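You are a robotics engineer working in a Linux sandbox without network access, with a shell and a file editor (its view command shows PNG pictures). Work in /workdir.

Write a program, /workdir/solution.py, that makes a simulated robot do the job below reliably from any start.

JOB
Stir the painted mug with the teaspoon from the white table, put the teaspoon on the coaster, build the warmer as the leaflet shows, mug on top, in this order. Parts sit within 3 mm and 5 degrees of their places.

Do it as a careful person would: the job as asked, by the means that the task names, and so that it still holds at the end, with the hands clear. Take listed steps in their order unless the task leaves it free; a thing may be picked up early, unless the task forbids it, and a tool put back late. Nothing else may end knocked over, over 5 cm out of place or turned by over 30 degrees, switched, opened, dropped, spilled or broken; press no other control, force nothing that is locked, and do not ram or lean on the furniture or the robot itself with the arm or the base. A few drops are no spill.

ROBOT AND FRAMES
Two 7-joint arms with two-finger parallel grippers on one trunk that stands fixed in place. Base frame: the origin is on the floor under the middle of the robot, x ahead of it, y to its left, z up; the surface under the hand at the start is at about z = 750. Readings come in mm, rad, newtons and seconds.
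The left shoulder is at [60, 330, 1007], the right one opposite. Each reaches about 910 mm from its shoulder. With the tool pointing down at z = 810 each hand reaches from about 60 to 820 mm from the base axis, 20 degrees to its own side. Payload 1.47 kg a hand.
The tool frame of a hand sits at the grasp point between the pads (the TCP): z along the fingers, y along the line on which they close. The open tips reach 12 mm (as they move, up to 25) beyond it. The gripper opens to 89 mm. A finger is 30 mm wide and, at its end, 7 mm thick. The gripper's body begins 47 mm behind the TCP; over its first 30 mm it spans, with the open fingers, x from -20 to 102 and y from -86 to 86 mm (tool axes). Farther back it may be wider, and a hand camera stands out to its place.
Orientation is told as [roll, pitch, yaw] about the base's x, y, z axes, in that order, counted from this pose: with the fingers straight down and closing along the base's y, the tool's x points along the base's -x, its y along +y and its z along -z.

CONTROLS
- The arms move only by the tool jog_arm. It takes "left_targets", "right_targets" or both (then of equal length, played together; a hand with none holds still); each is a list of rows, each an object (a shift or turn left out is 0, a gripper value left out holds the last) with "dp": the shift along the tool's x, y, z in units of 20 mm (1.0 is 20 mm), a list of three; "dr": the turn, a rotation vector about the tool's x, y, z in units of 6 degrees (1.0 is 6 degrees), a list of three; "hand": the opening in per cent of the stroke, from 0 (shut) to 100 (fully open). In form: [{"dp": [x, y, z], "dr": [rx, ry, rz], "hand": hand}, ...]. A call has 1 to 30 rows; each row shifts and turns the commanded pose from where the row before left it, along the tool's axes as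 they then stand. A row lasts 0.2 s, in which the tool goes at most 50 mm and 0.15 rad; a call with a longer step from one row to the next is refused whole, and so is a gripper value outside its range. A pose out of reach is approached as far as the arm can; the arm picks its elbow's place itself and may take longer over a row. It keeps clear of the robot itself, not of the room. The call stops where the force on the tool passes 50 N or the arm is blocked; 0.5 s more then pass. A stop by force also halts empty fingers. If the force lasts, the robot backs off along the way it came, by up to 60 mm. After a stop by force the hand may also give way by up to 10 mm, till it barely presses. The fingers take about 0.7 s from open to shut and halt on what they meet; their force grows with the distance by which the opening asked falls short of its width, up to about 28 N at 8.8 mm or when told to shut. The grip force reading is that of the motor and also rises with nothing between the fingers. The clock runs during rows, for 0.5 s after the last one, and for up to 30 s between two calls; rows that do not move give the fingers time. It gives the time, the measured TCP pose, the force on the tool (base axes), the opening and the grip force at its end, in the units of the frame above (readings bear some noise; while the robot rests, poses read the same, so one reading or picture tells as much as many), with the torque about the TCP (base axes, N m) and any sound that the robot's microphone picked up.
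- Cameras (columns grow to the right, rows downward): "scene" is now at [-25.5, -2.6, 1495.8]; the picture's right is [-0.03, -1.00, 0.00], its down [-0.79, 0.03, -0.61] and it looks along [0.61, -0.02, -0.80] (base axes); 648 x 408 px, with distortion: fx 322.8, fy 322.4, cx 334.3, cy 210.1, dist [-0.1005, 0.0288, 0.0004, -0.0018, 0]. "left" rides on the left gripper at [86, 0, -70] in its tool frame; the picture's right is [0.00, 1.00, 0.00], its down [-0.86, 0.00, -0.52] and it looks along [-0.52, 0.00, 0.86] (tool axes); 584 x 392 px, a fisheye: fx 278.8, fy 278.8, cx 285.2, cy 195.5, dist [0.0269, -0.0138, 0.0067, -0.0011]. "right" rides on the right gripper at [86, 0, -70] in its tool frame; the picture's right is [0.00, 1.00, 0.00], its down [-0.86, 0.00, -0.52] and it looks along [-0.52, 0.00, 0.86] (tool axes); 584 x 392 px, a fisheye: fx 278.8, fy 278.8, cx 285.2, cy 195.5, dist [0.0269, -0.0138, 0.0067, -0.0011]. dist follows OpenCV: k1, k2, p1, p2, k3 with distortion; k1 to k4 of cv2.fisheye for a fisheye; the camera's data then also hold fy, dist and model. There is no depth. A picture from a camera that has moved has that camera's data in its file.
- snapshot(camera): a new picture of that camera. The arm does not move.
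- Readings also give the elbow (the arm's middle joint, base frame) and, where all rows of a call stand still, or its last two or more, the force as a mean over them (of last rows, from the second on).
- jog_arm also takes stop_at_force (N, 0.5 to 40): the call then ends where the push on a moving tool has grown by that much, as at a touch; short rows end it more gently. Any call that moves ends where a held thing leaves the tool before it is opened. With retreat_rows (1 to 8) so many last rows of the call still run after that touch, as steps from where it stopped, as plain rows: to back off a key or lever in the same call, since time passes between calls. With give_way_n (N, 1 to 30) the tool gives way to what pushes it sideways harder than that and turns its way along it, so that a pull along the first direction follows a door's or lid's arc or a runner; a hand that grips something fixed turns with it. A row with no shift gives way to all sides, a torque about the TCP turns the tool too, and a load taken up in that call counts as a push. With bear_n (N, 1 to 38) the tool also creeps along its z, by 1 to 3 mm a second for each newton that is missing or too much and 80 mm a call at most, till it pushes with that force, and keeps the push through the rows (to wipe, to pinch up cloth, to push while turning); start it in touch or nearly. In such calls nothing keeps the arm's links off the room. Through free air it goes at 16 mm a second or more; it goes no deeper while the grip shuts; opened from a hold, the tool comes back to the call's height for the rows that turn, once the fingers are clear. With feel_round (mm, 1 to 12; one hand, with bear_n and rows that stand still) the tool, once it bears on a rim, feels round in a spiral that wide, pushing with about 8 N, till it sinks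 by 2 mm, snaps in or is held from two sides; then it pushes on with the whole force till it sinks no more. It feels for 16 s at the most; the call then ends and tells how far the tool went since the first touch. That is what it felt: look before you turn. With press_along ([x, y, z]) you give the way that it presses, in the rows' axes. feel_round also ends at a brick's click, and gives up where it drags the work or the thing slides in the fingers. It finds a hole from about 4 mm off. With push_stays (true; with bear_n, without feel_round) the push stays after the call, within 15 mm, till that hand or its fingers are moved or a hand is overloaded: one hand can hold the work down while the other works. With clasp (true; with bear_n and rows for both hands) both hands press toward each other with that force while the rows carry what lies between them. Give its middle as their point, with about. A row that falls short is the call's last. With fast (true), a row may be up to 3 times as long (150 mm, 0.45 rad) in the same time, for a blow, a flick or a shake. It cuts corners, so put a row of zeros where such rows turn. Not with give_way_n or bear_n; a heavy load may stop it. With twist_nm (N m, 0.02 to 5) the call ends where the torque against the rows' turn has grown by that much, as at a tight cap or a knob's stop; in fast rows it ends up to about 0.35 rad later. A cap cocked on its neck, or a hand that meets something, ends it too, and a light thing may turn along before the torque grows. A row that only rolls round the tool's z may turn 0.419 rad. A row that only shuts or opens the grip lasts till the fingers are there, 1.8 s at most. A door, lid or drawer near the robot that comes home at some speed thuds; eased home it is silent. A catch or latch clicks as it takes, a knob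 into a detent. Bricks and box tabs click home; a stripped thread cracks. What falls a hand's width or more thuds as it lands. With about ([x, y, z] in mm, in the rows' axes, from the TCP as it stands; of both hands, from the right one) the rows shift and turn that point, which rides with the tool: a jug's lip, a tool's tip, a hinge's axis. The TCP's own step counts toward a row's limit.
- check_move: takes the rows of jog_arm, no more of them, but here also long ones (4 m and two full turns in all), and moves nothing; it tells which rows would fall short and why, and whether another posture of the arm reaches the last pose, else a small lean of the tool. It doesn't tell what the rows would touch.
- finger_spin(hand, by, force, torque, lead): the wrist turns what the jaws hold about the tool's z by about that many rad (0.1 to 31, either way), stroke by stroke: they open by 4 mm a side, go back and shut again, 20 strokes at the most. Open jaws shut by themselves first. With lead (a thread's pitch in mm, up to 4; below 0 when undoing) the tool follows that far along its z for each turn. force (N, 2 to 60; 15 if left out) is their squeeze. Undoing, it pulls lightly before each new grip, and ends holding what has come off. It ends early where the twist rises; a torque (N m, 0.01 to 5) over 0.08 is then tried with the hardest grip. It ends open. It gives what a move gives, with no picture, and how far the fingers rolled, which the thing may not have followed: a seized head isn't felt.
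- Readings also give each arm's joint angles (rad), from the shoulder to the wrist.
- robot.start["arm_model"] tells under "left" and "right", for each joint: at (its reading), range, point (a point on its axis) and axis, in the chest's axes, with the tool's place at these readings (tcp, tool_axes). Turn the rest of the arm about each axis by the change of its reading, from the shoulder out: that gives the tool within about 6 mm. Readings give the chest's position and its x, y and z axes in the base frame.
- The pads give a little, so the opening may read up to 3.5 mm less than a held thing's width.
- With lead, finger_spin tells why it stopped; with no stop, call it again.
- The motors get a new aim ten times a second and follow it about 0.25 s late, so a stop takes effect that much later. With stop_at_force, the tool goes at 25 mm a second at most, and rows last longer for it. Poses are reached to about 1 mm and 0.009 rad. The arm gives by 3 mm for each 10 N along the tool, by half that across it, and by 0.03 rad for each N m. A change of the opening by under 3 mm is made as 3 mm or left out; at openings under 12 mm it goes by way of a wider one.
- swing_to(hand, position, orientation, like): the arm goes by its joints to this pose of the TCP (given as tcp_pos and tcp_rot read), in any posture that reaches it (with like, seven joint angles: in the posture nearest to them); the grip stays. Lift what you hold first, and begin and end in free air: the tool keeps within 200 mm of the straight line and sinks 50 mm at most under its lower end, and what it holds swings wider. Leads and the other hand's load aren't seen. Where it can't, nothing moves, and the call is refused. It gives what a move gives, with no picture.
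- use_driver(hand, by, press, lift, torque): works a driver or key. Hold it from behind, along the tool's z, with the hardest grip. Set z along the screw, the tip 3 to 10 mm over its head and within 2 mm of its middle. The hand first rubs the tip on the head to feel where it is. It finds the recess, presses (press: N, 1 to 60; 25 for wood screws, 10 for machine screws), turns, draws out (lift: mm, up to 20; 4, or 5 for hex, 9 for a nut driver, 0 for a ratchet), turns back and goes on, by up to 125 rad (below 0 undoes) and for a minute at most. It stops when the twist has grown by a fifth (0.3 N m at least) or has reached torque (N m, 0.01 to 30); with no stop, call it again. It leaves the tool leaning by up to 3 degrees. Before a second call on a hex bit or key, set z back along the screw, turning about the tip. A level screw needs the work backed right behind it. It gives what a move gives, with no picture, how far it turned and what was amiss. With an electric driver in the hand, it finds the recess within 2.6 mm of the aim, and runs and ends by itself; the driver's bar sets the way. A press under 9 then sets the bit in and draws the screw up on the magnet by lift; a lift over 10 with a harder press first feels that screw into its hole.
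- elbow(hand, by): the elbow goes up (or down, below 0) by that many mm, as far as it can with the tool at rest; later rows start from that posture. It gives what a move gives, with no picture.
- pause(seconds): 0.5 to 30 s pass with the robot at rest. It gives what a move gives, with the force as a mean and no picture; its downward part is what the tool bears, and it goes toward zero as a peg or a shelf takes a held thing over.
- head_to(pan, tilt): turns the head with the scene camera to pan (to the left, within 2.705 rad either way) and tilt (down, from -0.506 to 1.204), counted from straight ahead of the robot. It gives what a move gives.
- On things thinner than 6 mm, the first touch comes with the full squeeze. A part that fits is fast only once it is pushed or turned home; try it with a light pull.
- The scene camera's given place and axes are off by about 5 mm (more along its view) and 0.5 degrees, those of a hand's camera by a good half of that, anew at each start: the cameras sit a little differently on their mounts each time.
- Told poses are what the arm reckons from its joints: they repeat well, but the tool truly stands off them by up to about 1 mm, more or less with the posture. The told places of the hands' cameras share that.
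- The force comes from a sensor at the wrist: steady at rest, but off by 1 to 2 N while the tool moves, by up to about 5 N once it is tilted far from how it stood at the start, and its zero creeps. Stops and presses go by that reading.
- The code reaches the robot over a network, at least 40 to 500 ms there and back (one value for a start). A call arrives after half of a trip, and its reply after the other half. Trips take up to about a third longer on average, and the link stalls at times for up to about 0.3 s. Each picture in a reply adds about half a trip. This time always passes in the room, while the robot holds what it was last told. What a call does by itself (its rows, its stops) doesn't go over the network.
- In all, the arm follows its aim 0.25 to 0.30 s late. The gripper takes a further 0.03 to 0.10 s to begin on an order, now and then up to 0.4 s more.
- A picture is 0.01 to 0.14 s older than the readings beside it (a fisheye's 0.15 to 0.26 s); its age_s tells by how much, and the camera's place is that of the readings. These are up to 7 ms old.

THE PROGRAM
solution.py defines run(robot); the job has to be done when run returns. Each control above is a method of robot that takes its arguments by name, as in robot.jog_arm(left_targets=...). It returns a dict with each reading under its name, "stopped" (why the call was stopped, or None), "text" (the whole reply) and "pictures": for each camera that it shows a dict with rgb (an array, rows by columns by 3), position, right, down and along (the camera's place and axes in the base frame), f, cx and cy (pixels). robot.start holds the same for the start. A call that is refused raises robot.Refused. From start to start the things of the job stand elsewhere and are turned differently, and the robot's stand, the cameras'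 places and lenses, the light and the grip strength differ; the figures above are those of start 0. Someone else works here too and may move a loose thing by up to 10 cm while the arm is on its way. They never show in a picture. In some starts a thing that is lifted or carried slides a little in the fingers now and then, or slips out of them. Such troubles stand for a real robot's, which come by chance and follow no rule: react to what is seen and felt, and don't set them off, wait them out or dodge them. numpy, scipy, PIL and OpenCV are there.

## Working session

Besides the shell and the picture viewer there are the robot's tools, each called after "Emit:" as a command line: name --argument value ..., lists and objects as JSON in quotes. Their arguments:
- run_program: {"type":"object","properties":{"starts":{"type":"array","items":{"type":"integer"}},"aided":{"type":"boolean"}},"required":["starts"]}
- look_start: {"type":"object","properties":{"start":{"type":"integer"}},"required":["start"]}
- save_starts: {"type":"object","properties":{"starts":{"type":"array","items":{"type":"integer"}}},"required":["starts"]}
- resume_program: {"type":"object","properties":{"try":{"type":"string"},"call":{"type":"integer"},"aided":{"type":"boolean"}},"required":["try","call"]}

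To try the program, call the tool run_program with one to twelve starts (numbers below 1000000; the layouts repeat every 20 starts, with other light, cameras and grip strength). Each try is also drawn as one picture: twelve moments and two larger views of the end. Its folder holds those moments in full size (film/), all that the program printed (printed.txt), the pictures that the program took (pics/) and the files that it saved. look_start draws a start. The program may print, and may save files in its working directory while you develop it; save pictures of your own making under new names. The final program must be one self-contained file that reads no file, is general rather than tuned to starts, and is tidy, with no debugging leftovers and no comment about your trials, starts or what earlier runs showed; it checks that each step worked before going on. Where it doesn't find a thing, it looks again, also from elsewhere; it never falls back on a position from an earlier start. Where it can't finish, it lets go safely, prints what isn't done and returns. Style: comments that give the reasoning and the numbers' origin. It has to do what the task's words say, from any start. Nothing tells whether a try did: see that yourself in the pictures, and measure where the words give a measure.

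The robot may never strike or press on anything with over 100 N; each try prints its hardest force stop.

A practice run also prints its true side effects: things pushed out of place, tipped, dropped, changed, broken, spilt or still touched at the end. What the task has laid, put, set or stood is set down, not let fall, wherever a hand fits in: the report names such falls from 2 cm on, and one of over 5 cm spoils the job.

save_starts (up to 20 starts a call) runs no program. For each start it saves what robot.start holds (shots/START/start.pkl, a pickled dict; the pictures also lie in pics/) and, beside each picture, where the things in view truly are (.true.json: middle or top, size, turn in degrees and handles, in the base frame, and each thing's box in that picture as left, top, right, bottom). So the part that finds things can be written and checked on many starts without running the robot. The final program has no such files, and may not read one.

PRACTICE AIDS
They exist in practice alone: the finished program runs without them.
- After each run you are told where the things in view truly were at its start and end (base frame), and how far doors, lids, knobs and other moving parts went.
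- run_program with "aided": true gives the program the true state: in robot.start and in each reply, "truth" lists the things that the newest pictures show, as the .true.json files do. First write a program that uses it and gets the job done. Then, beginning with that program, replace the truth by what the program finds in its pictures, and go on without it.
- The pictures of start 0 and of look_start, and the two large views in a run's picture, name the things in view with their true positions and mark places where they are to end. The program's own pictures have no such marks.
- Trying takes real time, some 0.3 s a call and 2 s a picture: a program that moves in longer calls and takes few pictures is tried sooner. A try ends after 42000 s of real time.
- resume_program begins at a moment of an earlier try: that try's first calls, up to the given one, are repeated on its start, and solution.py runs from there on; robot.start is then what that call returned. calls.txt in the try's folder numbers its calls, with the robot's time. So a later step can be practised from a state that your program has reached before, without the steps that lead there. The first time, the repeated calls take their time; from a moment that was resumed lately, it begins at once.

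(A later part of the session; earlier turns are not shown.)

```bash
cd /workdir && cat src/3_vision.py
```

```text
# -------------------------------------------------------------------- seeing

class Sight:
    """What a hand's camera can see with the tool at some pose."""

    def __init__(self, arm, tool):
        self.arm, self.tool, self.lens = arm, tool, arm.lens
        self.told = tool @ arm.camera
        self.screens = [Thing('hand', tool, solids=fingers(arm.width) + knuckles(arm.width))]
        self.load = arm.load
        if arm.load is not None:
            self.screens.append(Thing(arm.load.kind, tool @ arm.load.local))

    @property
    def pose(self):
        return self.told @ self.arm.mount_error

    def project(self, points):
        """Pixels (column, row) of points, by OpenCV's fisheye model."""
        own, lens = carry(inv(self.pose), points), self.lens
        off_axis = np.hypot(own[..., 0], own[..., 1]) + 1e-9
        theta = np.minimum(np.arctan2(off_axis, own[..., 2]), 1.5)
        radius = theta * np.polyval([*lens['dist'][::-1], 1], theta ** 2)
        return own[..., :2] * (radius / off_axis)[..., None] * (lens['f'], lens['fy']) + (lens['cx'], lens['cy'])

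    def sees(self, points, things=(), owner=None):
        """Which points are in the picture (it is black from 61 degrees off the
        axis on), and not behind the hand, its load or the things."""
        eye, pixels = self.pose[:3, 3], self.project(points)
        seen = ((pixels > 3) & (pixels + 4 < self.lens['rgb'].shape[1::-1])).all(1)
        seen &= angle(points - eye, self.pose[:3, 2]) < 59
        screens = self.screens[:1] if owner is self.load else self.screens
        for thing in screens + [thing for thing in things if thing not in (owner, self.load)]:
            seen &= ~thing.hides(points, eye, 1.0)
        return seen

    def edges(self, thing, things=()):
        """The visible points of a thing's edges, with their ways out, their colour
        weights (0 for either contrast), and the share of all points they make."""
        eye = carry(inv(thing.pose), self.pose[:3, 3])
        parts = [edge(eye) for edge, _ in thing.edges]
        own, out = (np.vstack(column) for column in zip(*parts))
        weights = np.repeat([contrast or (0, 0, 0) for _, contrast in thing.edges], [len(p) for p, _ in parts], axis=0)
        points = carry(thing.pose, own)
        seen = self.sees(points, things, thing)
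        return points[seen], out[seen] @ thing.pose[:3, :3].T, weights[seen], seen.mean()

    def share(self, thing, things):
        return self.edges(thing, things)[3]


class View(Sight):
    """A picture. Its colours are told as parts of the white table's colour, which
    takes out the light and the camera's colour cast."""

    def __init__(self, arm, picture):
        super().__init__(arm, arm.pose)
        self.told = camera_pose(picture)
        rgb = cv2.GaussianBlur(picture['rgb'].astype(np.float32), (0, 0), 0.7)
        few = rgb[::4, ::4].reshape(-1, 3)
        low, high = np.percentile(few[:, 1], [55, 85])      # the table fills most of a picture
        self.rgb = rgb / np.median(few[(few[:, 1] >= low) & (few[:, 1] <= high)], axis=0)

    def colours(self, pixels):
        return cv2.remap(self.rgb, pixels.astype(np.float32), None, cv2.INTER_CUBIC, borderMode=cv2.BORDER_REPLICATE)

    def evidence(self, thing, things, offsets):
        """For each visible edge point: its place, its way out in pixels per mm, and
        how strong an edge of the right kind lies at each offset along that way."""
        points, out, weights, _ = self.edges(thing, things)
        if not len(points):
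            return points, out, np.zeros((0, len(offsets)))
        size = norm(points - self.pose[:3, 3], axis=1)[:, None] / self.lens['f']
        pixels = self.project(points[:, None] + offsets[:, None] * (size * out)[:, None])
        colours, along = self.colours(pixels), unit(pixels[:, -1:] - pixels[:, :1])[..., ::-1] * (1, -1)
        light = ndimage.maximum_filter1d(colours.mean(2), 15, axis=1) + 0.2

        def contrast(change):
            any_way = np.maximum(abs(change @ DARK), abs(change @ WARM) * 0.8)
            return np.where(weights.any(1, keepdims=True), -dot(change, weights[:, None]), any_way)

        askew = abs(contrast(self.colours(pixels + along) - self.colours(pixels - along))) / 2
        strength = (contrast(np.gradient(colours, offsets, axis=1)) - askew) / light
        return points, out / size, np.maximum(strength, 0) / FAINT_EDGE


FAINT_EDGE = 0.02       # change of brightness per pixel; about twice what grain makes


def camera_pose(picture):
    axes = np.transpose([picture['right'], picture['down'], picture['along']])
    return frame(picture['position'], Rotation.from_matrix(axes).as_matrix())


def fit(thing, views, things, spread, pivot=None):
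    """Move a thing until its edges lie on those in the pictures.

    `spread` tells how far off it may be along and about the axes of `pivot` (by
    default its own frame). Returns how well the edges are borne out, 0 to 1."""
    start, spread = thing.pose, np.array(spread, float)
    pivot = start if pivot is None else pivot
    moved = np.zeros(6)     # in units of the spread
    for first in (True, False, False):
        offsets = np.arange(-40, 40.1, 1.0) if first else np.arange(-6, 6.1, 0.5)
        points, out, strength = map(np.vstack, zip(*(view.evidence(thing, things, offsets) for view in views)))
        if len(points) < 12:
            return 0.0
        out = out @ pivot[:3, :3]
        lever = np.hstack([out, np.radians(np.cross(carry(inv(pivot), points), out))]) * spread
        step = np.zeros(6)
        if first:
            # Many moves are tried at once, lest the nearest edge is taken for the right one.
            trials = np.random.default_rng(0).normal(size=(1500, 6)) * np.linspace(0, 1.6, 1500)[:, None]
            near = ndimage.gaussian_filter1d(ndimage.maximum_filter1d(strength / (1 + strength), 3), 1)
            at = np.clip(np.rint(trials @ lever.T + 40).astype(int), 0, 80)
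            step = trials[np.argmax(near[np.arange(len(near)), at].mean(1) - 0.003 * dot(trials, trials))]
        for blur in np.linspace(2.5 if first else 1.5, 1, 8):
            now = lever @ step
            pull = strength ** 3 * np.exp(-0.5 * ((offsets - now[:, None]) / blur) ** 2) + 1e-12
            miss = pull @ offsets / pull.sum(1) - now
            trust = pull.max(1) / (1 + pull.max(1)) / (1 + (miss / blur) ** 4)
            weighted = 0.2 * lever.T * trust    # neighbouring points err alike
            step = step + np.linalg.solve(weighted @ lever + np.eye(6), weighted @ miss - moved - step)
        moved += step
        change = moved * spread
        thing.pose = pivot @ frame(change[:3]) @ turn(change[3:], 1) @ inv(pivot) @ start
    return trust.mean()


def ramp(value, low, high):
    return np.clip((value - low) / (high - low), 0, 1)


def warmth(rgb):
    return np.log((rgb[..., 0] + 0.03) / (rgb[..., 2] + 0.03))


# How much each pixel looks like a material, 0 to 1. Against the table, wood and
# cork have a warmth of about 0.7, wax of 0.12 and the mug's rim of -0.7.

def wood(rgb):
    return ramp(warmth(rgb), 0.15, 0.4)


def wax(rgb):
    return ramp(warmth(rgb), 0.02, 0.1) * ramp(warmth(rgb), 0.35, 0.22) * ramp(rgb[..., 1], 0.5, 0.65)


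def blue(rgb):
    return ramp(warmth(rgb), -0.05, -0.35)


def dark(rgb):
    return ramp(rgb[..., 0], 0.7, 0.5) * (1 - wood(rgb) / 2)


def black(rgb):
    return ramp(rgb[..., 0], 0.5, 0.3) * (1 - wood(rgb))


def steel(rgb):
    """Polished steel mirrors the room, so it is lighter or darker than what it lies on."""
    grey = np.clip(120 * rgb[..., 1], 0, 255).astype(np.uint8)
    ground = cv2.medianBlur(grey, 41).astype(np.float32) + 1
    return np.maximum(ramp(abs(grey / ground - 1), 0.04, 0.2), dark(rgb))


# How each kind is searched for: the spot and the material that stand out; the turns
# that give different footprints, and those that only its edges tell apart; how far
# off a first guess may be; the least score of a true fit; and how it lies.
Look = collections.namedtuple('Look', 'spot material turns twins spread least lying', defaults=[np.eye(4)])
LOOKS = {
    'base': Look(14 * Z, wood, range(-42, 48, 6), [0], (3, 3, 1, 0, 0, 4), 0.55),
    'coaster': Look(4 * Z, wood, [0], [0], (3, 3, 1, 0, 0, 0), 0.7),
    'board': Look(10 * Z, dark, range(0, 180, 5), [0, 180], (3, 3, 1, 0, 0, 3), 0.5),
    'grate': Look(PLATE * Z, black, range(0, 90, 6), [0, 90], (3, 3, 3, 3, 3, 3), 0.45),
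    'mug': Look(102 * Z, blue, [0], range(0, 360, 15), (3, 3, 1, 0, 0, 5), 0.38),
    'tea light': Look(21 * Z, wax, [0], [0], (3, 3, 3, 10, 10, 0), 0.6),
    'teaspoon': Look(7 * Z, steel, range(0, 360, 4), [0, 180], (3, 3, 4, 3, 4, 4), 0.45),
    'leg': Look(50 * Z, None, [], [], (1.5, 1.5, 0.7, 0.3, 0.3, 0), 0.45),
    'tipped leg': Look(31 * Z, None, [], [], (4, 2, 2, 0, 3, 3), 0.43, turn(Y, 90)),
    'tipped teaspoon': Look(-45 * X + 2 * Z, None, [], [], (3, 3, 3, 6, 6, 10), 0.45, turn(Y, 90)),
}
CELL = 2.0


def grid(rows, columns):
    return np.moveaxis(np.mgrid[:rows, :columns, :1], 0, -1)[:, :, 0]


def top_view(views, screens, below, look, low, high):
    """The material's likeness between two corners, at its height over the table and
    the things `below`, as a mean of all views that see a spot; near views count most."""
    counts = np.ceil(np.subtract(high, low) / (5 * CELL)).astype(int)
    spots = np.append(low, TABLE) + 5 * CELL * (grid(*counts) + (0.4, 0.4, 0))
    spots[..., 2] = ground(spots, below) + look.spot[2]

    def finer(coarse):
        return cv2.resize(coarse.astype(np.float32), None, fx=5, fy=5)

    total, weights = 0.0, 1e-4
    for view in views:
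        seen = finer(view.sees(spots.reshape(-1, 3), screens).reshape(counts)) > 0.99
        weight = seen * finer((300 / norm(spots - view.pose[:3, 3], axis=2)) ** 4)
        total += weight * cv2.remap(look.material(view.rgb), finer(view.project(spots)), None, cv2.INTER_LINEAR)
        weights += weight
    return total / weights


def peaks(match, least):
    """The cells that match best within 20 mm round them, the very best first."""
    cells = np.argwhere((match == ndimage.maximum_filter(match, 21)) & (match > least))
    return sorted(map(tuple, cells), key=lambda cell: -match[cell])


def likely_poses(thing, views, things, low, high):
    """The few places where a top view best matches the thing's footprint: a list of (likelihood, pose)."""
    look, others = LOOKS[thing.kind], [other for other in things if other is not thing]
    below = others if thing.kind in HOLDS else []    # only what is carried comes onto other things
    top = top_view(views, [other for other in others if other.kind == 'mug'], below, look, low, high)
    size = int((norm(thing.skin[:, :2], axis=1).max() + 24) / CELL)
    spots = CELL * (grid(2 * size + 1, 2 * size + 1) - (size, size, 0))
    matches, fringes = [], []
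    for degrees in look.turns:
        if thing.kind == 'mug':
            outside = abs(norm(spots, axis=2) - 39.5) - 1.5     # only its rim is blue
        else:
            outside = Thing(thing.kind, turn(Z, degrees)).distance(spots + 2.5 * Z)
        matches.append(sum(cv2.filter2D(image, -1, part / part.sum(), borderType=cv2.BORDER_CONSTANT)
                           for image, part in ((top, outside < 0), (1 - top, abs(outside - 6.5) < 3.5))) - 1)
        fringes.append(np.argwhere(abs(outside - 20) < 2) - size)
    best, which = np.max(matches, axis=0), np.argmax(matches, axis=0)
    found = []
    for i, j in peaks(best, max(0.2, 0.6 * best.max())):
        # A thing ends at its footprint; a shadow or an edge that looks like it runs on.
        runs_on = ndimage.map_coordinates(top, (fringes[which[i, j]] + (i, j)).T, order=0, cval=1).max()
        found.append((best[i, j] - runs_on / 2,
                      shift(*(low + CELL * np.array([i, j])), TABLE) @ turn(Z, look.turns[which[i, j]])))
    found.sort(key=lambda one: -one[0])
    found = [(likelihood, at_rest(thing, pose, below)) for likelihood, pose in found[:4]]
    return [(likelihood, pose @ turn(Z, twin)) for likelihood, pose in found for twin in look.twins]


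def streaks(view, things):
    """Four pictures in one: how clear the fine lines are that no known thing accounts for; that
    times the cosine and the sine of twice their angle; and where the view is free."""
    grey = np.log(view.rgb.mean(2) + 0.2)
    down, right = np.gradient(grey - cv2.GaussianBlur(grey, (0, 0), 2))     # without soft shadows
    square = right ** 2 + down ** 2
    lines = np.dstack([square, down ** 2 - right ** 2, -2 * right * down]) / (square + FAINT_EDGE ** 2 / 3)[..., None]
    free = (ndimage.minimum_filter(view.rgb[..., 1], 9) > 0.02).astype(np.float32)
    for thing in things:
        for pixel in view.project(view.edges(thing, things)[0]).round().astype(int):
            cv2.circle(free, pixel, 1, 0, -1)
    for thing in view.screens + [thing for thing in things if thing.kind in TALL]:
        for solid in thing.solids:
            pixels = view.project(carry(thing.pose, solid.skin(10)))
            cv2.fillConvexPoly(free, cv2.convexHull(pixels.astype(np.int32)), 0)
    free = ndimage.minimum_filter(free, 7)[..., None]
    return cv2.GaussianBlur(np.dstack([lines * free, free]), (0, 0), 1.5)


class Lines:
    """The fine lines that may be a lost thing's, over the spots between two corners of the table."""

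    def __init__(self, thing, views, things, low, high):
        others = [other for other in things if other is not thing]
        self.views, self.pictures = views, [streaks(view, others) for view in views]
        self.spots = np.append(low, TABLE) + CELL * grid(*np.ceil(np.subtract(high, low) / CELL).astype(int))

    def __call__(self, height, way=None):
        """For each spot, summed over the views: how clear the lines along a way (or any) are, and how free the view."""
        total = 0
        for view, picture in zip(self.views, self.pictures):
            pixels = view.project(self.spots + height * Z)
            clear, cosine, sine, free = cv2.split(cv2.remap(picture, pixels.astype(np.float32), None, cv2.INTER_LINEAR))
            if way is not None:
                twice = 2 * np.angle((view.project(self.spots + height * Z + way) - pixels) @ (1, 1j))
                clear = cosine * np.cos(twice) + sine * np.sin(twice)
            total += np.dstack([clear, free])
        return total


def likely_spoons(thing, lines, things, beyond):
    """Where a spoon may lie on or against something, so that only its outline shows it."""
    # The lines along two ways, 45 degrees apart, give those along any other.
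    totals = [np.stack([lines(height, way) for height in (7, 14, 21, 28)], axis=2) for way in (X, X + Y)]
    fields = [np.float32(total[..., 0] / (total[..., 1] + 0.7)) for total in totals]

    def match(edge, heading):
        points, out = carry(heading, edge(1000 * Z))
        twice = -(out @ (1, 1j, 0)) ** 2 / len(out)
        kernels = [np.histogram2d(*points.T[:2], np.arange(-55.5, 56) * CELL, weights=part)[0]
                   for part in (twice.real, twice.imag)]
        by_height = sum(cv2.filter2D(field, -1, kernel) for field, kernel in zip(fields, kernels))
        return ndimage.maximum_filter(by_height.max(2), 3).clip(0)

    # Handle and bowl must both be there, and the handle's lines must end where it does.
    parts = [edge for edge, _ in thing.edges] + [tube([(-110, 0, 0, 3), (-80, 0, 0, 3)])]
    near, found = ramp(beyond(lines.spots), 60, -30), []       # round the work area there is much clutter
    for quarter in range(0, 360, 90):       # taken apart, lest a spoon the wrong way round hides the true one
        headings = [turn(Z, quarter + degrees) for degrees in range(0, 90, 5)]
        handle, bowl, runs_on = np.array([[match(part, heading) for heading in headings] for part in parts])
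        matches = np.sqrt((handle - runs_on).clip(0) * bowl)
        best = ndimage.gaussian_filter(matches.max(0), 0.7) * near
        found += [(best[i, j], frame(lines.spots[i, j]) @ headings[matches[:, i, j].argmax()])
                  for i, j in peaks(best, 0.12)]
    found.sort(key=lambda one: -one[0])
    # Across an edge, either end may be down.
    return [(likelihood, at_rest(thing, pose, things, x * X)) for likelihood, pose in found[:5] for x in (-25, 35)]


def likely_legs(thing, lines, things, beyond):
    """Where a leg may lie or stand. It mirrors what is round it, but it is streaked lengthwise."""
    spots = lines.spots
    spots[..., 2] = ground(spots, things)

    def mean(total, part):
        clear, free = cv2.split(cv2.filter2D(total, -1, part / part.sum()))
        return clear / (free + 0.7)

    def best_of(matches, stances):
        best, which = np.max(matches, axis=0) * (beyond(spots) < -3), np.argmax(matches, axis=0)
        return [(best[i, j], frame(spots[i, j]) @ stances[which[i, j]]) for i, j in peaks(best, 0.18)[:3]]

    # Of a standing leg, the top shows best.
    offsets = CELL * (grid(61, 61) - (30, 30, 0))
    radius, top = norm(offsets, axis=2), lines(LEG_SHOULDER)
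    body = sum(lines(height, Z) for height in range(15, 60, 10)) / 5
    match = 0.6 * (mean(top, radius < 6) - mean(top, abs(radius - 13) < 3) + mean(body, radius < 7))
    found = best_of([match], [np.eye(4)])
    # Lines that run on past a lying leg's ends, or beside it, belong to something else.
    matches, headings = [], [turn(Z, heading) for heading in range(0, 180, 10)]
    for heading in headings:
        along, across, _ = cv2.split(abs(carry(inv(heading), offsets)))
        body = lines(7, heading[:3, 0])
        matches.append(mean(body, (along < 32) & (across < 7))
                       - mean(body, (abs(along - 48) < 8) & (across < 7)).clip(0)
                       - mean(body, (along < 32) & (abs(across - 17) < 5)).clip(0))
    return found + [(likelihood, at_rest(thing, pose @ turn(Z, twin) @ turn(Y, 90) @ shift(z=-LEG_TOP / 2), things))
                    for likelihood, pose in best_of(matches, headings) for twin in (0, 180)]


def measure(thing, views, things, known=True):
    """Fit a thing. One picture tells its height and tilt badly, so these stay close to what is known."""
    look = LOOKS[thing.state]
    doubt = (3, 3, 0, 0, 0, 5) if thing.settled else (3, 3, 1, 2, 2, 5) if known else look.spread
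    bare_table = ground(carry(thing.pose, thing.skin), things).max() == TABLE
    if thing.kind not in HOLDS or thing.kind == 'teaspoon' and thing.pose[2, 2] > 0.7 and bare_table:   # it lies flat
        thing.pose, doubt = shift(*thing.place[:2], TABLE) @ turn(Z, bearing(thing.pose[:3, 0])), (3, 3, 1, 0, 1, 5)
    spread = np.minimum(look.spread, doubt)
    return fit(thing, views, things, spread, thing.pose @ frame(look.spot, look.lying[:3, :3].T))


def locate(thing, views, things, guesses=()):
    """Fit a thing where it was and from each guess (likelihood, pose); keep the best, if any is good."""
    was, found = thing.pose, []
    for likelihood, guess in [(0.0 if thing.lost else 1.0, was), *guesses]:
        thing.pose = guess
        score, look = measure(thing, views, things, guess is was), LOOKS[thing.state]
        # A straight edge passes for half a spoon, so it takes more to believe in one at a new place.
        least = look.least + 0.1 * (thing.state == 'teaspoon' and (thing.lost or guess is not was))
        # Other things' edges may pass for a leg.
        rivals = [other for other in things if other is not thing and thing.kind == 'leg']
        if score > least and all(other.distance(carry(thing.pose, look.spot)) > 2 for other in rivals):
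            # Hidden edges count as much as wrong ones, which score about 0.25.
            seen = max(view.share(thing, things) for view in views)
            found.append(((score - 0.25) * seen + likelihood / 2, thing.pose))
    thing.pose = max(found, key=lambda pair: pair[0])[1] if found else was
    return bool(found)


def fit_load(view, spread, slip=np.eye(4)):
    """Fit the thing in the hand, supposing a slip. That and the spread are told along and about
    the level way ahead, the line on which the fingers close, and the vertical, at the pads."""
    thing, was = view.load, view.load.pose
    pads = frame(carry(view.tool, 12 * Z)) @ turn(Z, heading_of(view.tool))
    thing.pose = pads @ slip @ inv(pads) @ was
    score = fit(thing, [view], [], spread, pads)
    fitted, thing.pose = thing.pose, was
    return score, fitted


# What is carried may slide down in the fingers; what is pushed against something swings between them.
SLIDES = [shift(z=-down) for down in (-3, *range(3, 24, 2))]
SWINGS = [turn(Y, way * degrees) for degrees in range(2, 25, 2) for way in (1, -1)]


def check_grip(view, slips):
    """See whether the load has slipped in one of these ways. The spoon and the
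    tea light show that too badly, and are out of the fingers before it matters."""
    if view.load is not None and view.load.state in ('leg', 'grate', 'mug'):
        fits = [fit_load(view, (0.4, 0.3, 0.7, 0.6, 0.8, 0.2), slip) for slip in [np.eye(4)] + slips]
        (unslipped, nearest), (score, pose) = fits[0], max(fits, key=lambda pair: pair[0])
        if score > max(unslipped + 0.08, 0.5) or score > 0.8 and gap(nearest, view.load.pose)[0] > 2.5:
            view.load.pose = pose


def is_even(view, mug):
    """Whether the drink has one colour. The patch of powder is warmer than the rest by 0.5
    at first and by 0.07 when it is nearly gone; grain makes 0.02."""
    spots = carry(mug.pose, np.vstack([radius * spokes(3 * radius) for radius in range(1, 28, 2)]) + DRINK_LEVEL * Z)
    seen = view.sees(spots, [mug])
    shades = warmth(view.colours(view.project(spots)[None])[0])[seen]
    return seen.mean() > 0.5 and np.percentile(shades, 98) - np.median(shades) < 0.045
```

```bash
cd /workdir && cat src/4_arm.py
```

```text
# ---------------------------------------------------------------------- arms

FINGERS_DOWN = np.diag([-1.0, 1.0, -1.0])   # the tool's axes at roll = pitch = yaw = 0
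WRIST = 247.0                               # behind the TCP
PROHIBITIVE = 100.0

# For each way to hold a thing: the opening to come with and the one to ask for; the range in which the
# opening reads while it is held; and whether it is too low to be aimed at, so that the tips feel for the ground.
Hold = collections.namedtuple('Hold', 'wide shut least most low', defaults=[False])
HOLDS = {
    'teaspoon': Hold(28, 0, 1.0, 13, True),
    'tipped teaspoon': Hold(30, 0, 1.0, 13),
    'teaspoon where it is free': Hold(18, 0, 1.0, 13, True),
    'teaspoon by its bowl': Hold(38, 0, 18, 32, True),
    'teaspoon by a fingertip': Hold(0, 0, 0, 0, True),
    'tea light': Hold(52, 31, 34, 41),      # half the full squeeze, for its thin cup
    'leg': Hold(25, 0, 9, 15),
    'tipped leg': Hold(28, 0, 9, 15, True),
    'leg by its ends': Hold(82, 0, 58, 73, True),
    'grate': Hold(18, 0, 1.2, 6),
    'mug': Hold(STROKE, 0, 72, 85),
}
# These serve only to get a thing away from what it has fallen against.
MAKESHIFTS = {'teaspoon': ['teaspoon where it is free', 'teaspoon by its bowl', 'teaspoon by a fingertip'],
              'tipped leg': ['leg by its ends']}


def over(value, easy, limit):
    """A cost that is 0 up to `easy`, 1 at `limit`, and prohibitive past it."""
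    part = np.maximum((value - easy) / (limit - easy), 0)
    return part ** 2 + PROHIBITIVE * (part > 1) * part


class Arm:
    """One arm. Rows count from the commanded pose, so that is kept here."""

    def __init__(self, robot, side):
        self.robot, self.side, self.reply = robot, side, robot.start
        self.command = self.pose
        self.load = self.hold = None
        self.balked = []        # poses that it failed to reach
        self.lens = robot.start['pictures'][side]
        self.camera, self.mount_error = inv(self.pose) @ camera_pose(self.lens), np.eye(4)
        self.out = 1 if side == 'left' else -1
        self.shoulder = np.array([60.0, 330.0 * self.out, 1007.0])
        # Far enough to the side for the other arm to have the whole table, with the upper arm upright.
        self.rest = shift(400, 640 * self.out, 1080) @ aim(20 * self.out, 0)

    def call(self, control, **arguments):
        try:
            return getattr(self.robot, control)(**arguments)
        except self.robot.Refused as refusal:
            raise Trouble(f'{control} was refused: {refusal}') from refusal

    def read(self, name):
        return np.array(self.reply[f'{self.side}_{name}'], float)

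    @property
    def pose(self):
        return frame(self.read('tcp_pos'), Rotation.from_euler('xyz', self.read('tcp_rot')).as_matrix() @ FINGERS_DOWN)

    @property
    def width(self):
        return float(self.read('width'))

    @property
    def is_wound(self):
        """As the upper arm passes the vertical, joints 1 and 3 may turn against each other, up to their stops."""
        return abs(self.read('joint angles') - self.plain_joints(self.pose))[[0, 2]].max() > 1.4

    @property
    def bulk(self):
        """Points on the hand and its load, in the tool's frame."""
        load = [] if self.load is None else [carry(self.load.local, self.load.skin)]
        return np.vstack([finger_points(round(self.width)), body_points(round(self.width))] + load)

    def plain_joints(self, pose):
        """Roughly the joint angles with the arm in the upright plane through a pose."""
        return [-self.out * np.radians(bearing(pose[:3, 3] - self.shoulder)), 0, 0, 1.9, 0, 1.2, 0]

    def posture(self, poses):
        """The wrist's place and a cost for each pose, with the elbow up.

        From arm_model: upper arm 297.7, forearm 351.2 with its axis 12.7 deg
        below that line; the wrist lies 76 off the tool's axis.
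        Costly are a stretched or folded arm, the last joint's stop (175
        deg), a wrist near the trunk, and a straight wrist, near which joints
        5 and 7 wind up."""
        along = poses[:, :3, 2]
        flange = poses[:, :3, 3] - WRIST * along - self.shoulder
        forearm = unit(flange * (1, 1, 0))
        for _ in range(6):
            outward = unit(forearm - dot(forearm, along)[:, None] * along)
            wrist = flange - 76 * outward
            span = norm(wrist, axis=1)
            level = unit(wrist * (1, 1, 0))
            bend = np.arccos(np.clip((span ** 2 + 351.2 ** 2 - 297.7 ** 2) / (2 * 351.2 * span), -1, 1))
            slope = (np.arcsin(wrist[:, 2] / span) - bend - np.radians(12.7))[:, None]
            forearm = np.cos(slope) * level + np.sin(slope) * Z
        joint5 = angle(np.cross(forearm, along), np.cross(Z, level))
        joint6 = angle(forearm, along)
        joint7 = angle(outward, poses[:, :3, 0])
        cost = over(joint6, 135, 160) + 3 * (over(span, 570, 640) + over(-span, -330, -240) + over(joint5, 70, 125)
                                             + over(-joint6, -35, -15) + over(joint7, 135, 167)
                                             + over(-wrist[:, 0], -200, -110))
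        for pose in self.balked:
            cost += 30 * np.exp(-(unlikeness(poses, pose) / 100) ** 2)
        return wrist + self.shoulder, cost

    def rows(self, poses, **more):
        steps = [inv(before) @ after for before, after in zip([self.command] + poses, poses)]
        return {f'{self.side}_targets': [
            {'dp': (step[:3, 3] / 20).tolist(),
             'dr': (Rotation.from_matrix(step[:3, :3]).as_rotvec(degrees=True) / 6).tolist(), **more}
            for step in steps]}

    def can_follow(self, poses):
        every = max(3, len(poses) // 25 + 1)
        with contextlib.suppress(Trouble):
            return 'fall short' not in self.call('check_move', **self.rows(poses[::-every][::-1]))['text']
        return False

    def is_at(self, pose):
        distance, turned = gap(pose, self.pose)     # the arm gives by 0.3 mm for each newton
        return distance < 2.5 + 0.4 * norm(self.read('contact_force')) and turned < 2

    def jog(self, poses, touch=None, **more):
        """One call of jog_arm. Tells whether it ended at a touch."""
        start, options = self.command, {} if touch is None else {'stop_at_force': touch}
        self.reply = self.call('jog_arm', **self.rows(poses, **more), **options)
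        self.command, stopped = poses[-1], self.reply['stopped']
        if stopped:
            # The command now lies on the way, as far along as the tool got.
            way = np.array([pose for a, b in zip([start] + poses, poses) for pose in [a] + line(a, b, 0.2, 0.2)])
            nearest = way[unlikeness(way, self.pose).argmin()]
            self.command = nearest if self.is_at(nearest) else self.pose
        self.check_load()
        if stopped and touch is None:
            raise Trouble(f'the {self.side} arm was stopped: {stopped}')
        return bool(stopped)

    def follow(self, poses, touch=None, again=True):
        """Go through the poses; with `touch`, only until the force has grown by
        that much. Tells whether it ended at such a touch."""
        for first in range(0, len(poses), 30):
            part = poses[first:first + 30]
            if self.jog(part, touch):
                return True
            if not self.is_at(part[-1]):
                self.jog(part[-1:] * 4)     # it may merely lag
            if not self.is_at(part[-1]):
                self.command = self.pose    # as the robot does when it falls short
                if not again:
                    self.balked.append(poses[-1])
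                    raise Trouble(f'the {self.side} arm fell short')
                # An elbow that has drifted aside runs joints into their stops.
                self.reply = self.call('elbow', hand=self.side, by=300)
                rest = poses[first + unlikeness(np.array(part), self.command).argmin():]
                return self.follow(line(self.command, rest[0], 10, 4) + rest, touch, False)
        return False

    def move(self, pose, step=10.0, touch=None, wait=0):
        return self.follow(line(self.command, pose, step) + [pose] * wait, touch)

    def miss(self, pose):
        """How far the load's foot, or else the TCP, is from where it would be with the tool at a pose."""
        return ((self.pose - pose) @ (np.eye(4) if self.load is None else self.load.local))[:3, 3]

    def approach(self, pose, touch):
        """Go to a pose by the readings, since the command drifts from them by a mm or two."""
        for _ in range(3):
            self.command = self.pose
            if norm(self.miss(pose)) > 0.5 and self.move(pose, 5, touch, wait=1):
                return True
        self.command = self.pose
        return False

    def rise(self, height, **how):
        return self.move(raised(self.command, height), **how)

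    def set_opening(self, opening):
        self.jog([self.command], hand=100 * min(opening, STROKE) / STROKE)

    def swing(self, pose):
        """Go by the joints; if it can, into the posture that `posture` reckons with."""
        target = {'hand': self.side, 'position': pose[:3, 3].tolist(),
                  'orientation': Rotation.from_matrix(pose[:3, :3] @ FINGERS_DOWN).as_euler('xyz').tolist()}
        try:
            self.reply = self.call('swing_to', like=self.plain_joints(pose), **target)
        except Trouble:
            self.reply = self.call('swing_to', **target)
        self.command = pose if self.is_at(pose) else self.pose
        self.check_load()

    def check_load(self):
        """Shut jaws that have closed further have lost what they held."""
        if self.load is not None and self.width < HOLDS[self.hold].least:
            thing, self.load, self.hold = self.load, None, None
            thing.lose()
            raise Trouble(f'the {thing.kind} slipped out of the fingers')

    def let_go(self, support=None):
        if self.load is not None:
            self.load.ride_on(support)
        self.load = self.hold = None
        self.set_opening(self.width + 14)

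    def look(self):
        return View(self, self.call('snapshot', camera=self.side)['pictures'][self.side])

    def calibrate(self, views):
        """Find how the camera sits on its mount, from where it sees the open fingers."""
        hand = Thing('hand', np.eye(4), solids=fingers(STROKE), edges=[(finger_edges(self.width), DARK)])
        views = [copy.copy(view) for view in views]
        for view in views:      # as if the tool stood at the origin
            view.told, view.screens = self.camera, []
        fit(hand, views, [], (2, 2, 4, 0, 0, 0.2), self.camera)
        self.mount_error = inv(self.camera) @ inv(hand.pose) @ views[0].pose

    def align(self, views, landmarks, things):
        """The fingers don't tell a tilted camera from a shifted one. So it is turned about
        the TCP, by least squares, until its views agree on where things stand on the table."""
        rows = [np.eye(3, 4) * 0.7 / 0.3]      # sightings err by 0.7 mm, mounts by 0.3 degrees
        for thing in landmarks:
            was, sightings = raised(thing.pose, TABLE - thing.place[2]), []
            for view in views:
                thing.pose = was
                if view.share(thing, things) > 0.7 and fit(thing, [view], things, (3, 3, 0, 0, 0, 3)) > 0.6:
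                    spot = carry(thing.pose, LOOKS[thing.kind].spot)
                    ray = spot - view.pose[:3, 3]
                    moves = np.radians(np.cross(view.tool[:3, :3].T, spot - view.tool[:3, 3]))
                    sightings.append(np.vstack([moves - moves[:, 2:] * ray / ray[2], spot]).T)
            thing.pose = was
            rows += [sighting - np.mean(sightings, axis=0) for sighting in sightings]
        rows = np.vstack([row for row in rows if norm(row[:, 3]) < 5])
        tilt = np.linalg.lstsq(rows[:, :3], -rows[:, 3], rcond=None)[0]
        self.mount_error = inv(self.camera) @ turn(tilt, 1) @ self.camera @ self.mount_error
```

```bash
cd /workdir && cat src/5_plan.py
```

```text
# ------------------------------------------------------------------ planning

HEADINGS = range(0, 360, 15)


def pinch(x, y, floor, heading, tilt, width):
    """A grip on something low: the tips' lowest corner stays at `floor`, and the
    part of the pads that reaches deepest comes over (x, y)."""
    tip = tip_reach(width)
    tool = aim(heading, tilt)
    pad = carry(tool, (-np.clip(tilt / 2.5, -11, 11), 0, tip - 3))
    lowest = carry(tool, [(-15, 0, tip), (15, 0, tip)])[:, 2].min()
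    return shift(x - pad[0], y - pad[1], floor - lowest) @ tool


def grips_for(thing, hold):
    """Grips of one sort: (the tool's pose in the thing's frame, a cost).
    Leaning the hand adds up to 150 mm of reach, but upright is preferred."""
    leans = [(tilt, (tilt / 40) ** 2) for tilt in (0, 12, 24, 36, 48)]
    if thing.state == 'tipped leg':
        axis = thing.pose[:3, 2]
        under = (inv(thing.pose) @ frame(thing.place) @ turn(Z, bearing(axis)) @ turn(Y, angle(axis, Z) - 90)
                 @ shift(z=-6))
        if hold == 'leg by its ends':
            return [(under @ pinch(LEG_TOP / 2, 0, 0.5, heading, tilt, LEG_TOP), cost)
                    for heading in (90, -90) for tilt, cost in leans]
        # The hand makes a quarter turn to stand it up, which only those grips allow that lean over the pin.
        return [(under @ pinch(along, 0, 0.5, heading, tilt, 12), 0)
                for along in (47, 20) for heading in (0, 180) for tilt in (-36, -30, -21, -12, 0, 24, 48, 60)]
    if hold in MAKESHIFTS['teaspoon']:
        # The tips go 6 mm under the handle or the bowl's rim, however it is tilted. Only their corner fits into the bowl.
        handle = [(x, 0, np.interp(x, *SPOON_HANDLE.T[::2])) for x in range(-66, 9, 6)]
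        parts = handle if hold == 'teaspoon where it is free' else [(45, 0, 9.5)]
        return [(inv(thing.pose) @ pinch(*carry(thing.pose, part) - 6 * Z, bearing(way * thing.pose[:3, 0]), tilt, 8),
                 cost + abs(part[0] + 15) / 40)
                for part in parts for way in (1, -1) for tilt, cost in leans if HOLDS[hold].wide or tilt > 30]
    if thing.kind == 'teaspoon':
        # By the handle's edges. On the table its end lies too flat for the pads, which stop
        # short of the tips; from 38 mm behind the middle on it is 4 to 9 mm off the table.
        # On the coaster that part lies on the edge, and only the neck is left.
        face = FACE_UP if thing.pose[2, 2] > 0 else FACE_DOWN
        along = -3 if face is FACE_UP and thing.place[2] > TABLE + 4 else -23
        return [(face @ pinch(along - min(tilt, 24) / 4, 0, 0.5, heading, tilt * way, 8) if hold == 'teaspoon'
                 else pinch(-60, 0, -7, heading, tilt * way, 8), cost)
                for heading, way in ((0, 1), (180, -1)) for tilt, cost in leans]
    if thing.kind == 'tea light':
        # By its upper part, which stands out of the pocket when it is let go.
        return [(pinch(0, 0, 7, heading, tilt, 38), cost) for heading in HEADINGS for tilt, cost in leans]
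    if thing.kind == 'grate':
        return [(pinch(0, y, PLATE + 1.5, heading, tilt, 3), cost)
                for y in (53.5, -53.5) for heading in (0, 180) for tilt, cost in leans]
    if thing.kind == 'mug':
        # Across the body, above the drink's weight, and clear of the handle.
        return [(shift(z=MUG_RIM - 22) @ aim(heading, tilt), cost + abs(wrap(heading)) / 180)
                for heading in HEADINGS if abs(abs(wrap(heading)) - 90) >= 45 for tilt, cost in leans[:4]]
    # At the steepest lean the camera is right over a leg and can't see its foot.
    return [(shift(z=47) @ aim(heading, tilt) @ shift(z=-8), cost + 3 * (tilt > 40))
            for heading in HEADINGS for tilt, cost in leans]


def headroom(poses, points):
    return carry(poses, points)[..., 2].min(-1) - TABLE


class Goal:
    """Where a thing may be brought: poses in the frame of a support. It goes in by `depth`, under
    a `push`, and may be let go `loose` above its seat. The hand and its load are meant to come
    near the things named for them."""

    def __init__(self, support, seats, depth=0, loose=14, push=4, near_hand=(), near_load=()):
        self.support, self.seats = support, np.array(seats)
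        self.depth, self.loose, self.push = depth, loose, push
        self.near_hand, self.near_load = list(near_hand), list(near_hand) + list(near_load) + [support]


def asides(thing):
    """Goals on the table, where both hands reach with ease. What has fallen over may be laid there as it lies."""
    stances = [FACE_UP] + {'leg': [shift(z=6) @ turn(Y, 90)], 'teaspoon': [FACE_DOWN]}.get(thing.kind, [])
    spots = [shift(x, y) @ turn(Z, heading)
             for x in (430, 490, 550) for y in range(-210, 211, 70) for heading in HEADINGS[::2]]
    return [Goal(Thing('table', shift(z=TABLE)), spots @ stance) for stance in stances]


class Room:
    """What the hands have to keep clear of, and the poses and moves that do so."""

    def __init__(self, things, arms):
        self.things, self.arms = things, arms
        self.area = ConvexHull([(x, y) for x in (-100, 300) for y in (-780, 780)])

    def claim(self, thing):
        """Widen the work area, which spans from the robot to the job's things."""
        self.area = ConvexHull(np.vstack([self.area.points[self.area.vertices], carry(thing.pose, thing.skin)[:, :2]]))

    def beyond(self, spots):
        """How far spots lie outside the work area."""
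        return (spots[..., :2] @ self.area.equations[:, :2].T + self.area.equations[:, 2]).max(-1)

    def surroundings(self, poses, points):
        """Clearance from what stands round the work area. The jars and the leaflet
        (265 high, leaning back) are taken as one steep bank all round it."""
        spots = carry(poses, points)
        height = spots[..., 2] - TABLE
        return np.maximum(12 + height / 4 - self.beyond(spots), height - 275).min(-1)

    def clearance(self, poses, points, skip=()):
        spots = carry(poses, points)
        return np.min([thing.distance(spots).min(-1) for thing in self.things
                       if thing not in skip and not isinstance(thing.parent, Arm)], axis=0)

    def cost(self, arm, poses, opening, skip):
        """How awkward it is to come down to each pose from above."""
        wrists, cost = arm.posture(poses)
        cost = np.maximum(cost, arm.posture(raised(poses, 90))[1])
        able = cost < PROHIBITIVE
        if able.any():
            poses, body = poses[able], body_points(opening)
            joints = np.array([frame(wrist) for wrist in wrists[able]])
            room = np.minimum.reduce([self.clearance(poses, body, skip), self.surroundings(poses, body),
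                                      self.clearance(joints, [(0, 0, 0)]) - 60,
                                      headroom(poses, body)])
            cost[able] += 6 * over(-room, -28, -3)
            cost[able] += 6 * over(-self.clearance(raised(poses, 3), finger_points(opening), skip), -10, -0.5)
        return cost

    def goal_costs(self, arm, thing, hold, grips, goal):
        """The cost of each grip (rows) with each of the goal's seats (columns)."""
        poses = goal.support.pose @ goal.seats
        tools = (poses[None] @ grips[:, None]).reshape(-1, 4, 4)
        _, first, same = np.unique(tools.reshape(-1, 16).round(2) + 0.0, axis=0, return_index=True, return_inverse=True)
        cost = self.cost(arm, tools[first], HOLDS[hold].wide, [thing] + goal.near_hand)[same.ravel()]
        room = self.clearance(poses, thing.skin, [thing] + goal.near_load)
        crowding = 6 * over(-room, -90, -15) if goal.support.kind == 'table' else np.clip(1 - room / 25, 0, 2) ** 2
        return cost.reshape(len(grips), -1) + crowding

    def shortfall(self, poses, opening):
        """By how much the table and the flat things stop the tips short of each pose, from that opening down to shut."""
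        tips = carry(poses, [(x, y, tip_reach(opening)) for x in np.linspace(-15, 15, 9)
                             for y in np.linspace(-1, 1, 15) * (opening / 2 + 8.5)])
        return (ground(tips, self.things) - tips[..., 2]).max(-1)

    def plan(self, thing, hold, goals):
        """The best arm and grip to take a thing and bring it to all goals, or None."""
        grips, liking = map(np.array, zip(*grips_for(thing, hold)))
        if thing.state == 'teaspoon':       # so thin a thing would end up under the tips
            liking += over(self.shortfall(at_least(thing.pose, thing.skin, TABLE) @ grips, HOLDS[hold].wide), -2, 1.5)
        # The end of the spoon's handle looks the same from both sides, so either may count as its top.
        poses = [thing.pose] + [thing.pose @ shift(z=3) @ turn(X, 180)] * (hold == 'tipped teaspoon')
        costs = liking + [[self.cost(arm, pose @ grips, HOLDS[hold].wide, [thing]) for pose in poses] for arm in self.arms]
        for (arm, cost), goal in itertools.product(zip(self.arms, costs), goals):
            able = cost.min(0) <= PROHIBITIVE
            if able.any():
                cost[:, able] += self.goal_costs(arm, thing, hold, grips[able], goal).min(1)
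        if costs.min() > PROHIBITIVE:
            return None
        arm, side, grip = np.unravel_index(costs.argmin(), costs.shape)
        thing.pose = poses[side]
        return self.arms[arm], grips[grip]

    def seat_costs(self, arm, goal):
        return self.goal_costs(arm, arm.load, arm.hold, inv(arm.load.local)[None], goal)[0]

    def serves(self, arm, goal):
        return self.seat_costs(arm, goal).min() < PROHIBITIVE

    def vantage(self, arm, thing, near, views):
        """A pose with a free, close view of a thing: in easy reach, little out of
        the way to the pose `near`, and away from where `views` were taken."""
        if arm.hold == 'mug':
            axes = [turn(Z, heading) @ frame(axes=near[:3, :3]) for heading in HEADINGS]
        else:
            axes = [aim(heading_of(near) + heading, tilt) for heading in HEADINGS for tilt in (0, 12, 24, 36, 48)]
        # The camera looks just over the fingers' tips, along the tool, or past a load on either side.
        rays = np.array([(-0.28, 0, 0.96), (0, 0, 1), (-0.28, 0.4, 0.87), (-0.28, -0.4, 0.87)])[:4 if arm.load else 2]
        aims = [arm.camera[:3, 3] + distance * ray for distance in (190, 240, 300) for ray in rays]
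        spot = carry(thing.pose, LOOKS[thing.state].spot)
        poses = np.array([frame(spot) @ tool @ frame(-point) for tool in axes for point in aims])
        cost = arm.posture(poses)[1] + unlikeness(poses, near) / 60
        for view in views:
            cost += 10 * np.exp(-(unlikeness(poses @ arm.camera, view.pose) / 150) ** 2)
        cost += 3 * over(-self.clearance(poses, arm.bulk), -45, -20) + over(-self.surroundings(poses, arm.bulk), -20, 0)
        cost += over(-headroom(poses, arm.bulk), -45, -25)

        def worth(index):
            sight = Sight(arm, poses[index])
            return 8 * sight.share(thing, self.things) + 4 * sight.sees(spot + 15 * spokes(8)).mean() - cost[index]
        return poses[max(cost.argsort()[:40], key=worth)]

    def routes(self, arm, end):
        """Ways to `end` that rise just as far as needed, cross over and come down: directly
        or by an easy pose in front of the shoulder; with the TCP or, which stretches the
        arm less, with the wrist going straight; and turning either way round."""
        start, bulk = arm.command, arm.bulk
        step, spin = (12, 4) if arm.hold == 'mug' else (30, 7.5) if arm.load is None else (25, 7)
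        outward = unit((start[:3, 3] + end[:3, 3] - 2 * arm.shoulder) * (1, 1, 0))
        easy = aim(bearing(outward), 90 - angle(start[:3, 0], Z) if arm.hold == 'mug' else 0)
        easy[:3, 3] = (arm.shoulder + 490 * outward + WRIST * easy[:3, 2]) * (1, 1, 0) + Z * max(start[2, 3], end[2, 3])
        for stops, (back, pace) in itertools.product(([start, end], [start, easy, end]), ((0, 1), (WRIST, 0.6))):
            for long_ways in itertools.product([False, True], repeat=len(stops) - 1):
                for height in np.arange(TABLE + 25, TABLE + 300, 15):
                    high = [at_least(stop, bulk, height) @ shift(z=-back) for stop in stops]
                    across = np.array(high[:1] + [pose for a, b, long_way in zip(high, high[1:], long_ways) for pose
                                                  in line(a, b, pace * step, pace * spin, long_way)]) @ shift(z=back)
                    if (self.surroundings(across, bulk).min() > 0 and self.clearance(across, bulk).min() > 20
                            and headroom(across, bulk).min() > 20):
                        yield line(start, across[0], step) + list(across[1:]) + line(across[-1], end, step / 2)
                        break

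    def go(self, arm, end):
        """Take the first easy route that the arm can follow, else the least awkward. Tells whether there was one."""
        def by_ease():
            awkward = []
            for way in self.routes(arm, end):
                cost = arm.posture(np.array(way))[1].max() + len(way) / 30
                if cost > 5:
                    awkward.append((cost, way))
                else:
                    yield way
            yield from (way for _, way in sorted(awkward, key=lambda route: route[0]))

        if not arm.is_at(end):
            way = next(filter(arm.can_follow, by_ease()), None)
            if way is None:
                return False
            arm.follow(way + [end])
        return True

    def retire(self, arm):
        """Bring an arm to its rest and unwind it. swing_to may sink and swing wide, so it is done high up."""
        rest = at_least(arm.rest, arm.bulk, TABLE + 300)
        if not self.go(arm, rest):
            with contextlib.suppress(Trouble):
                arm.move(at_least(arm.command, arm.bulk, TABLE + 300), 25)
            if headroom(arm.command, arm.bulk) < MUG_RIM + 70:
                raise Trouble(f'the {arm.side} arm is stuck')
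            arm.swing(rest)
        elif arm.is_wound:
            with contextlib.suppress(Trouble):
                arm.swing(rest)

    def travel(self, arm, end):
        """Go to a pose in free air, with the other arm out of the way."""
        for other in self.arms:
            if other is not arm:
                self.retire(other)
        if arm.is_wound and arm.load is None:
            self.retire(arm)
        if self.go(arm, end):
            return
        if arm.hold != 'mug':
            self.retire(arm)
        if not self.go(arm, end):
            arm.balked.append(end)
            raise Trouble(f'the {arm.side} arm finds no way')

    def withdraw(self, arm):
        """Raise an empty hand until it has the room to open fully, and open it."""
        poses, wide = np.array([raised(arm.command, up) for up in range(20, 200, 10)]), finger_points(STROKE)
        arm.move(poses[np.argmax(self.clearance(poses, np.vstack([arm.bulk, wide, body_points(STROKE)])) > 15)])
        arm.set_opening(STROKE)
```

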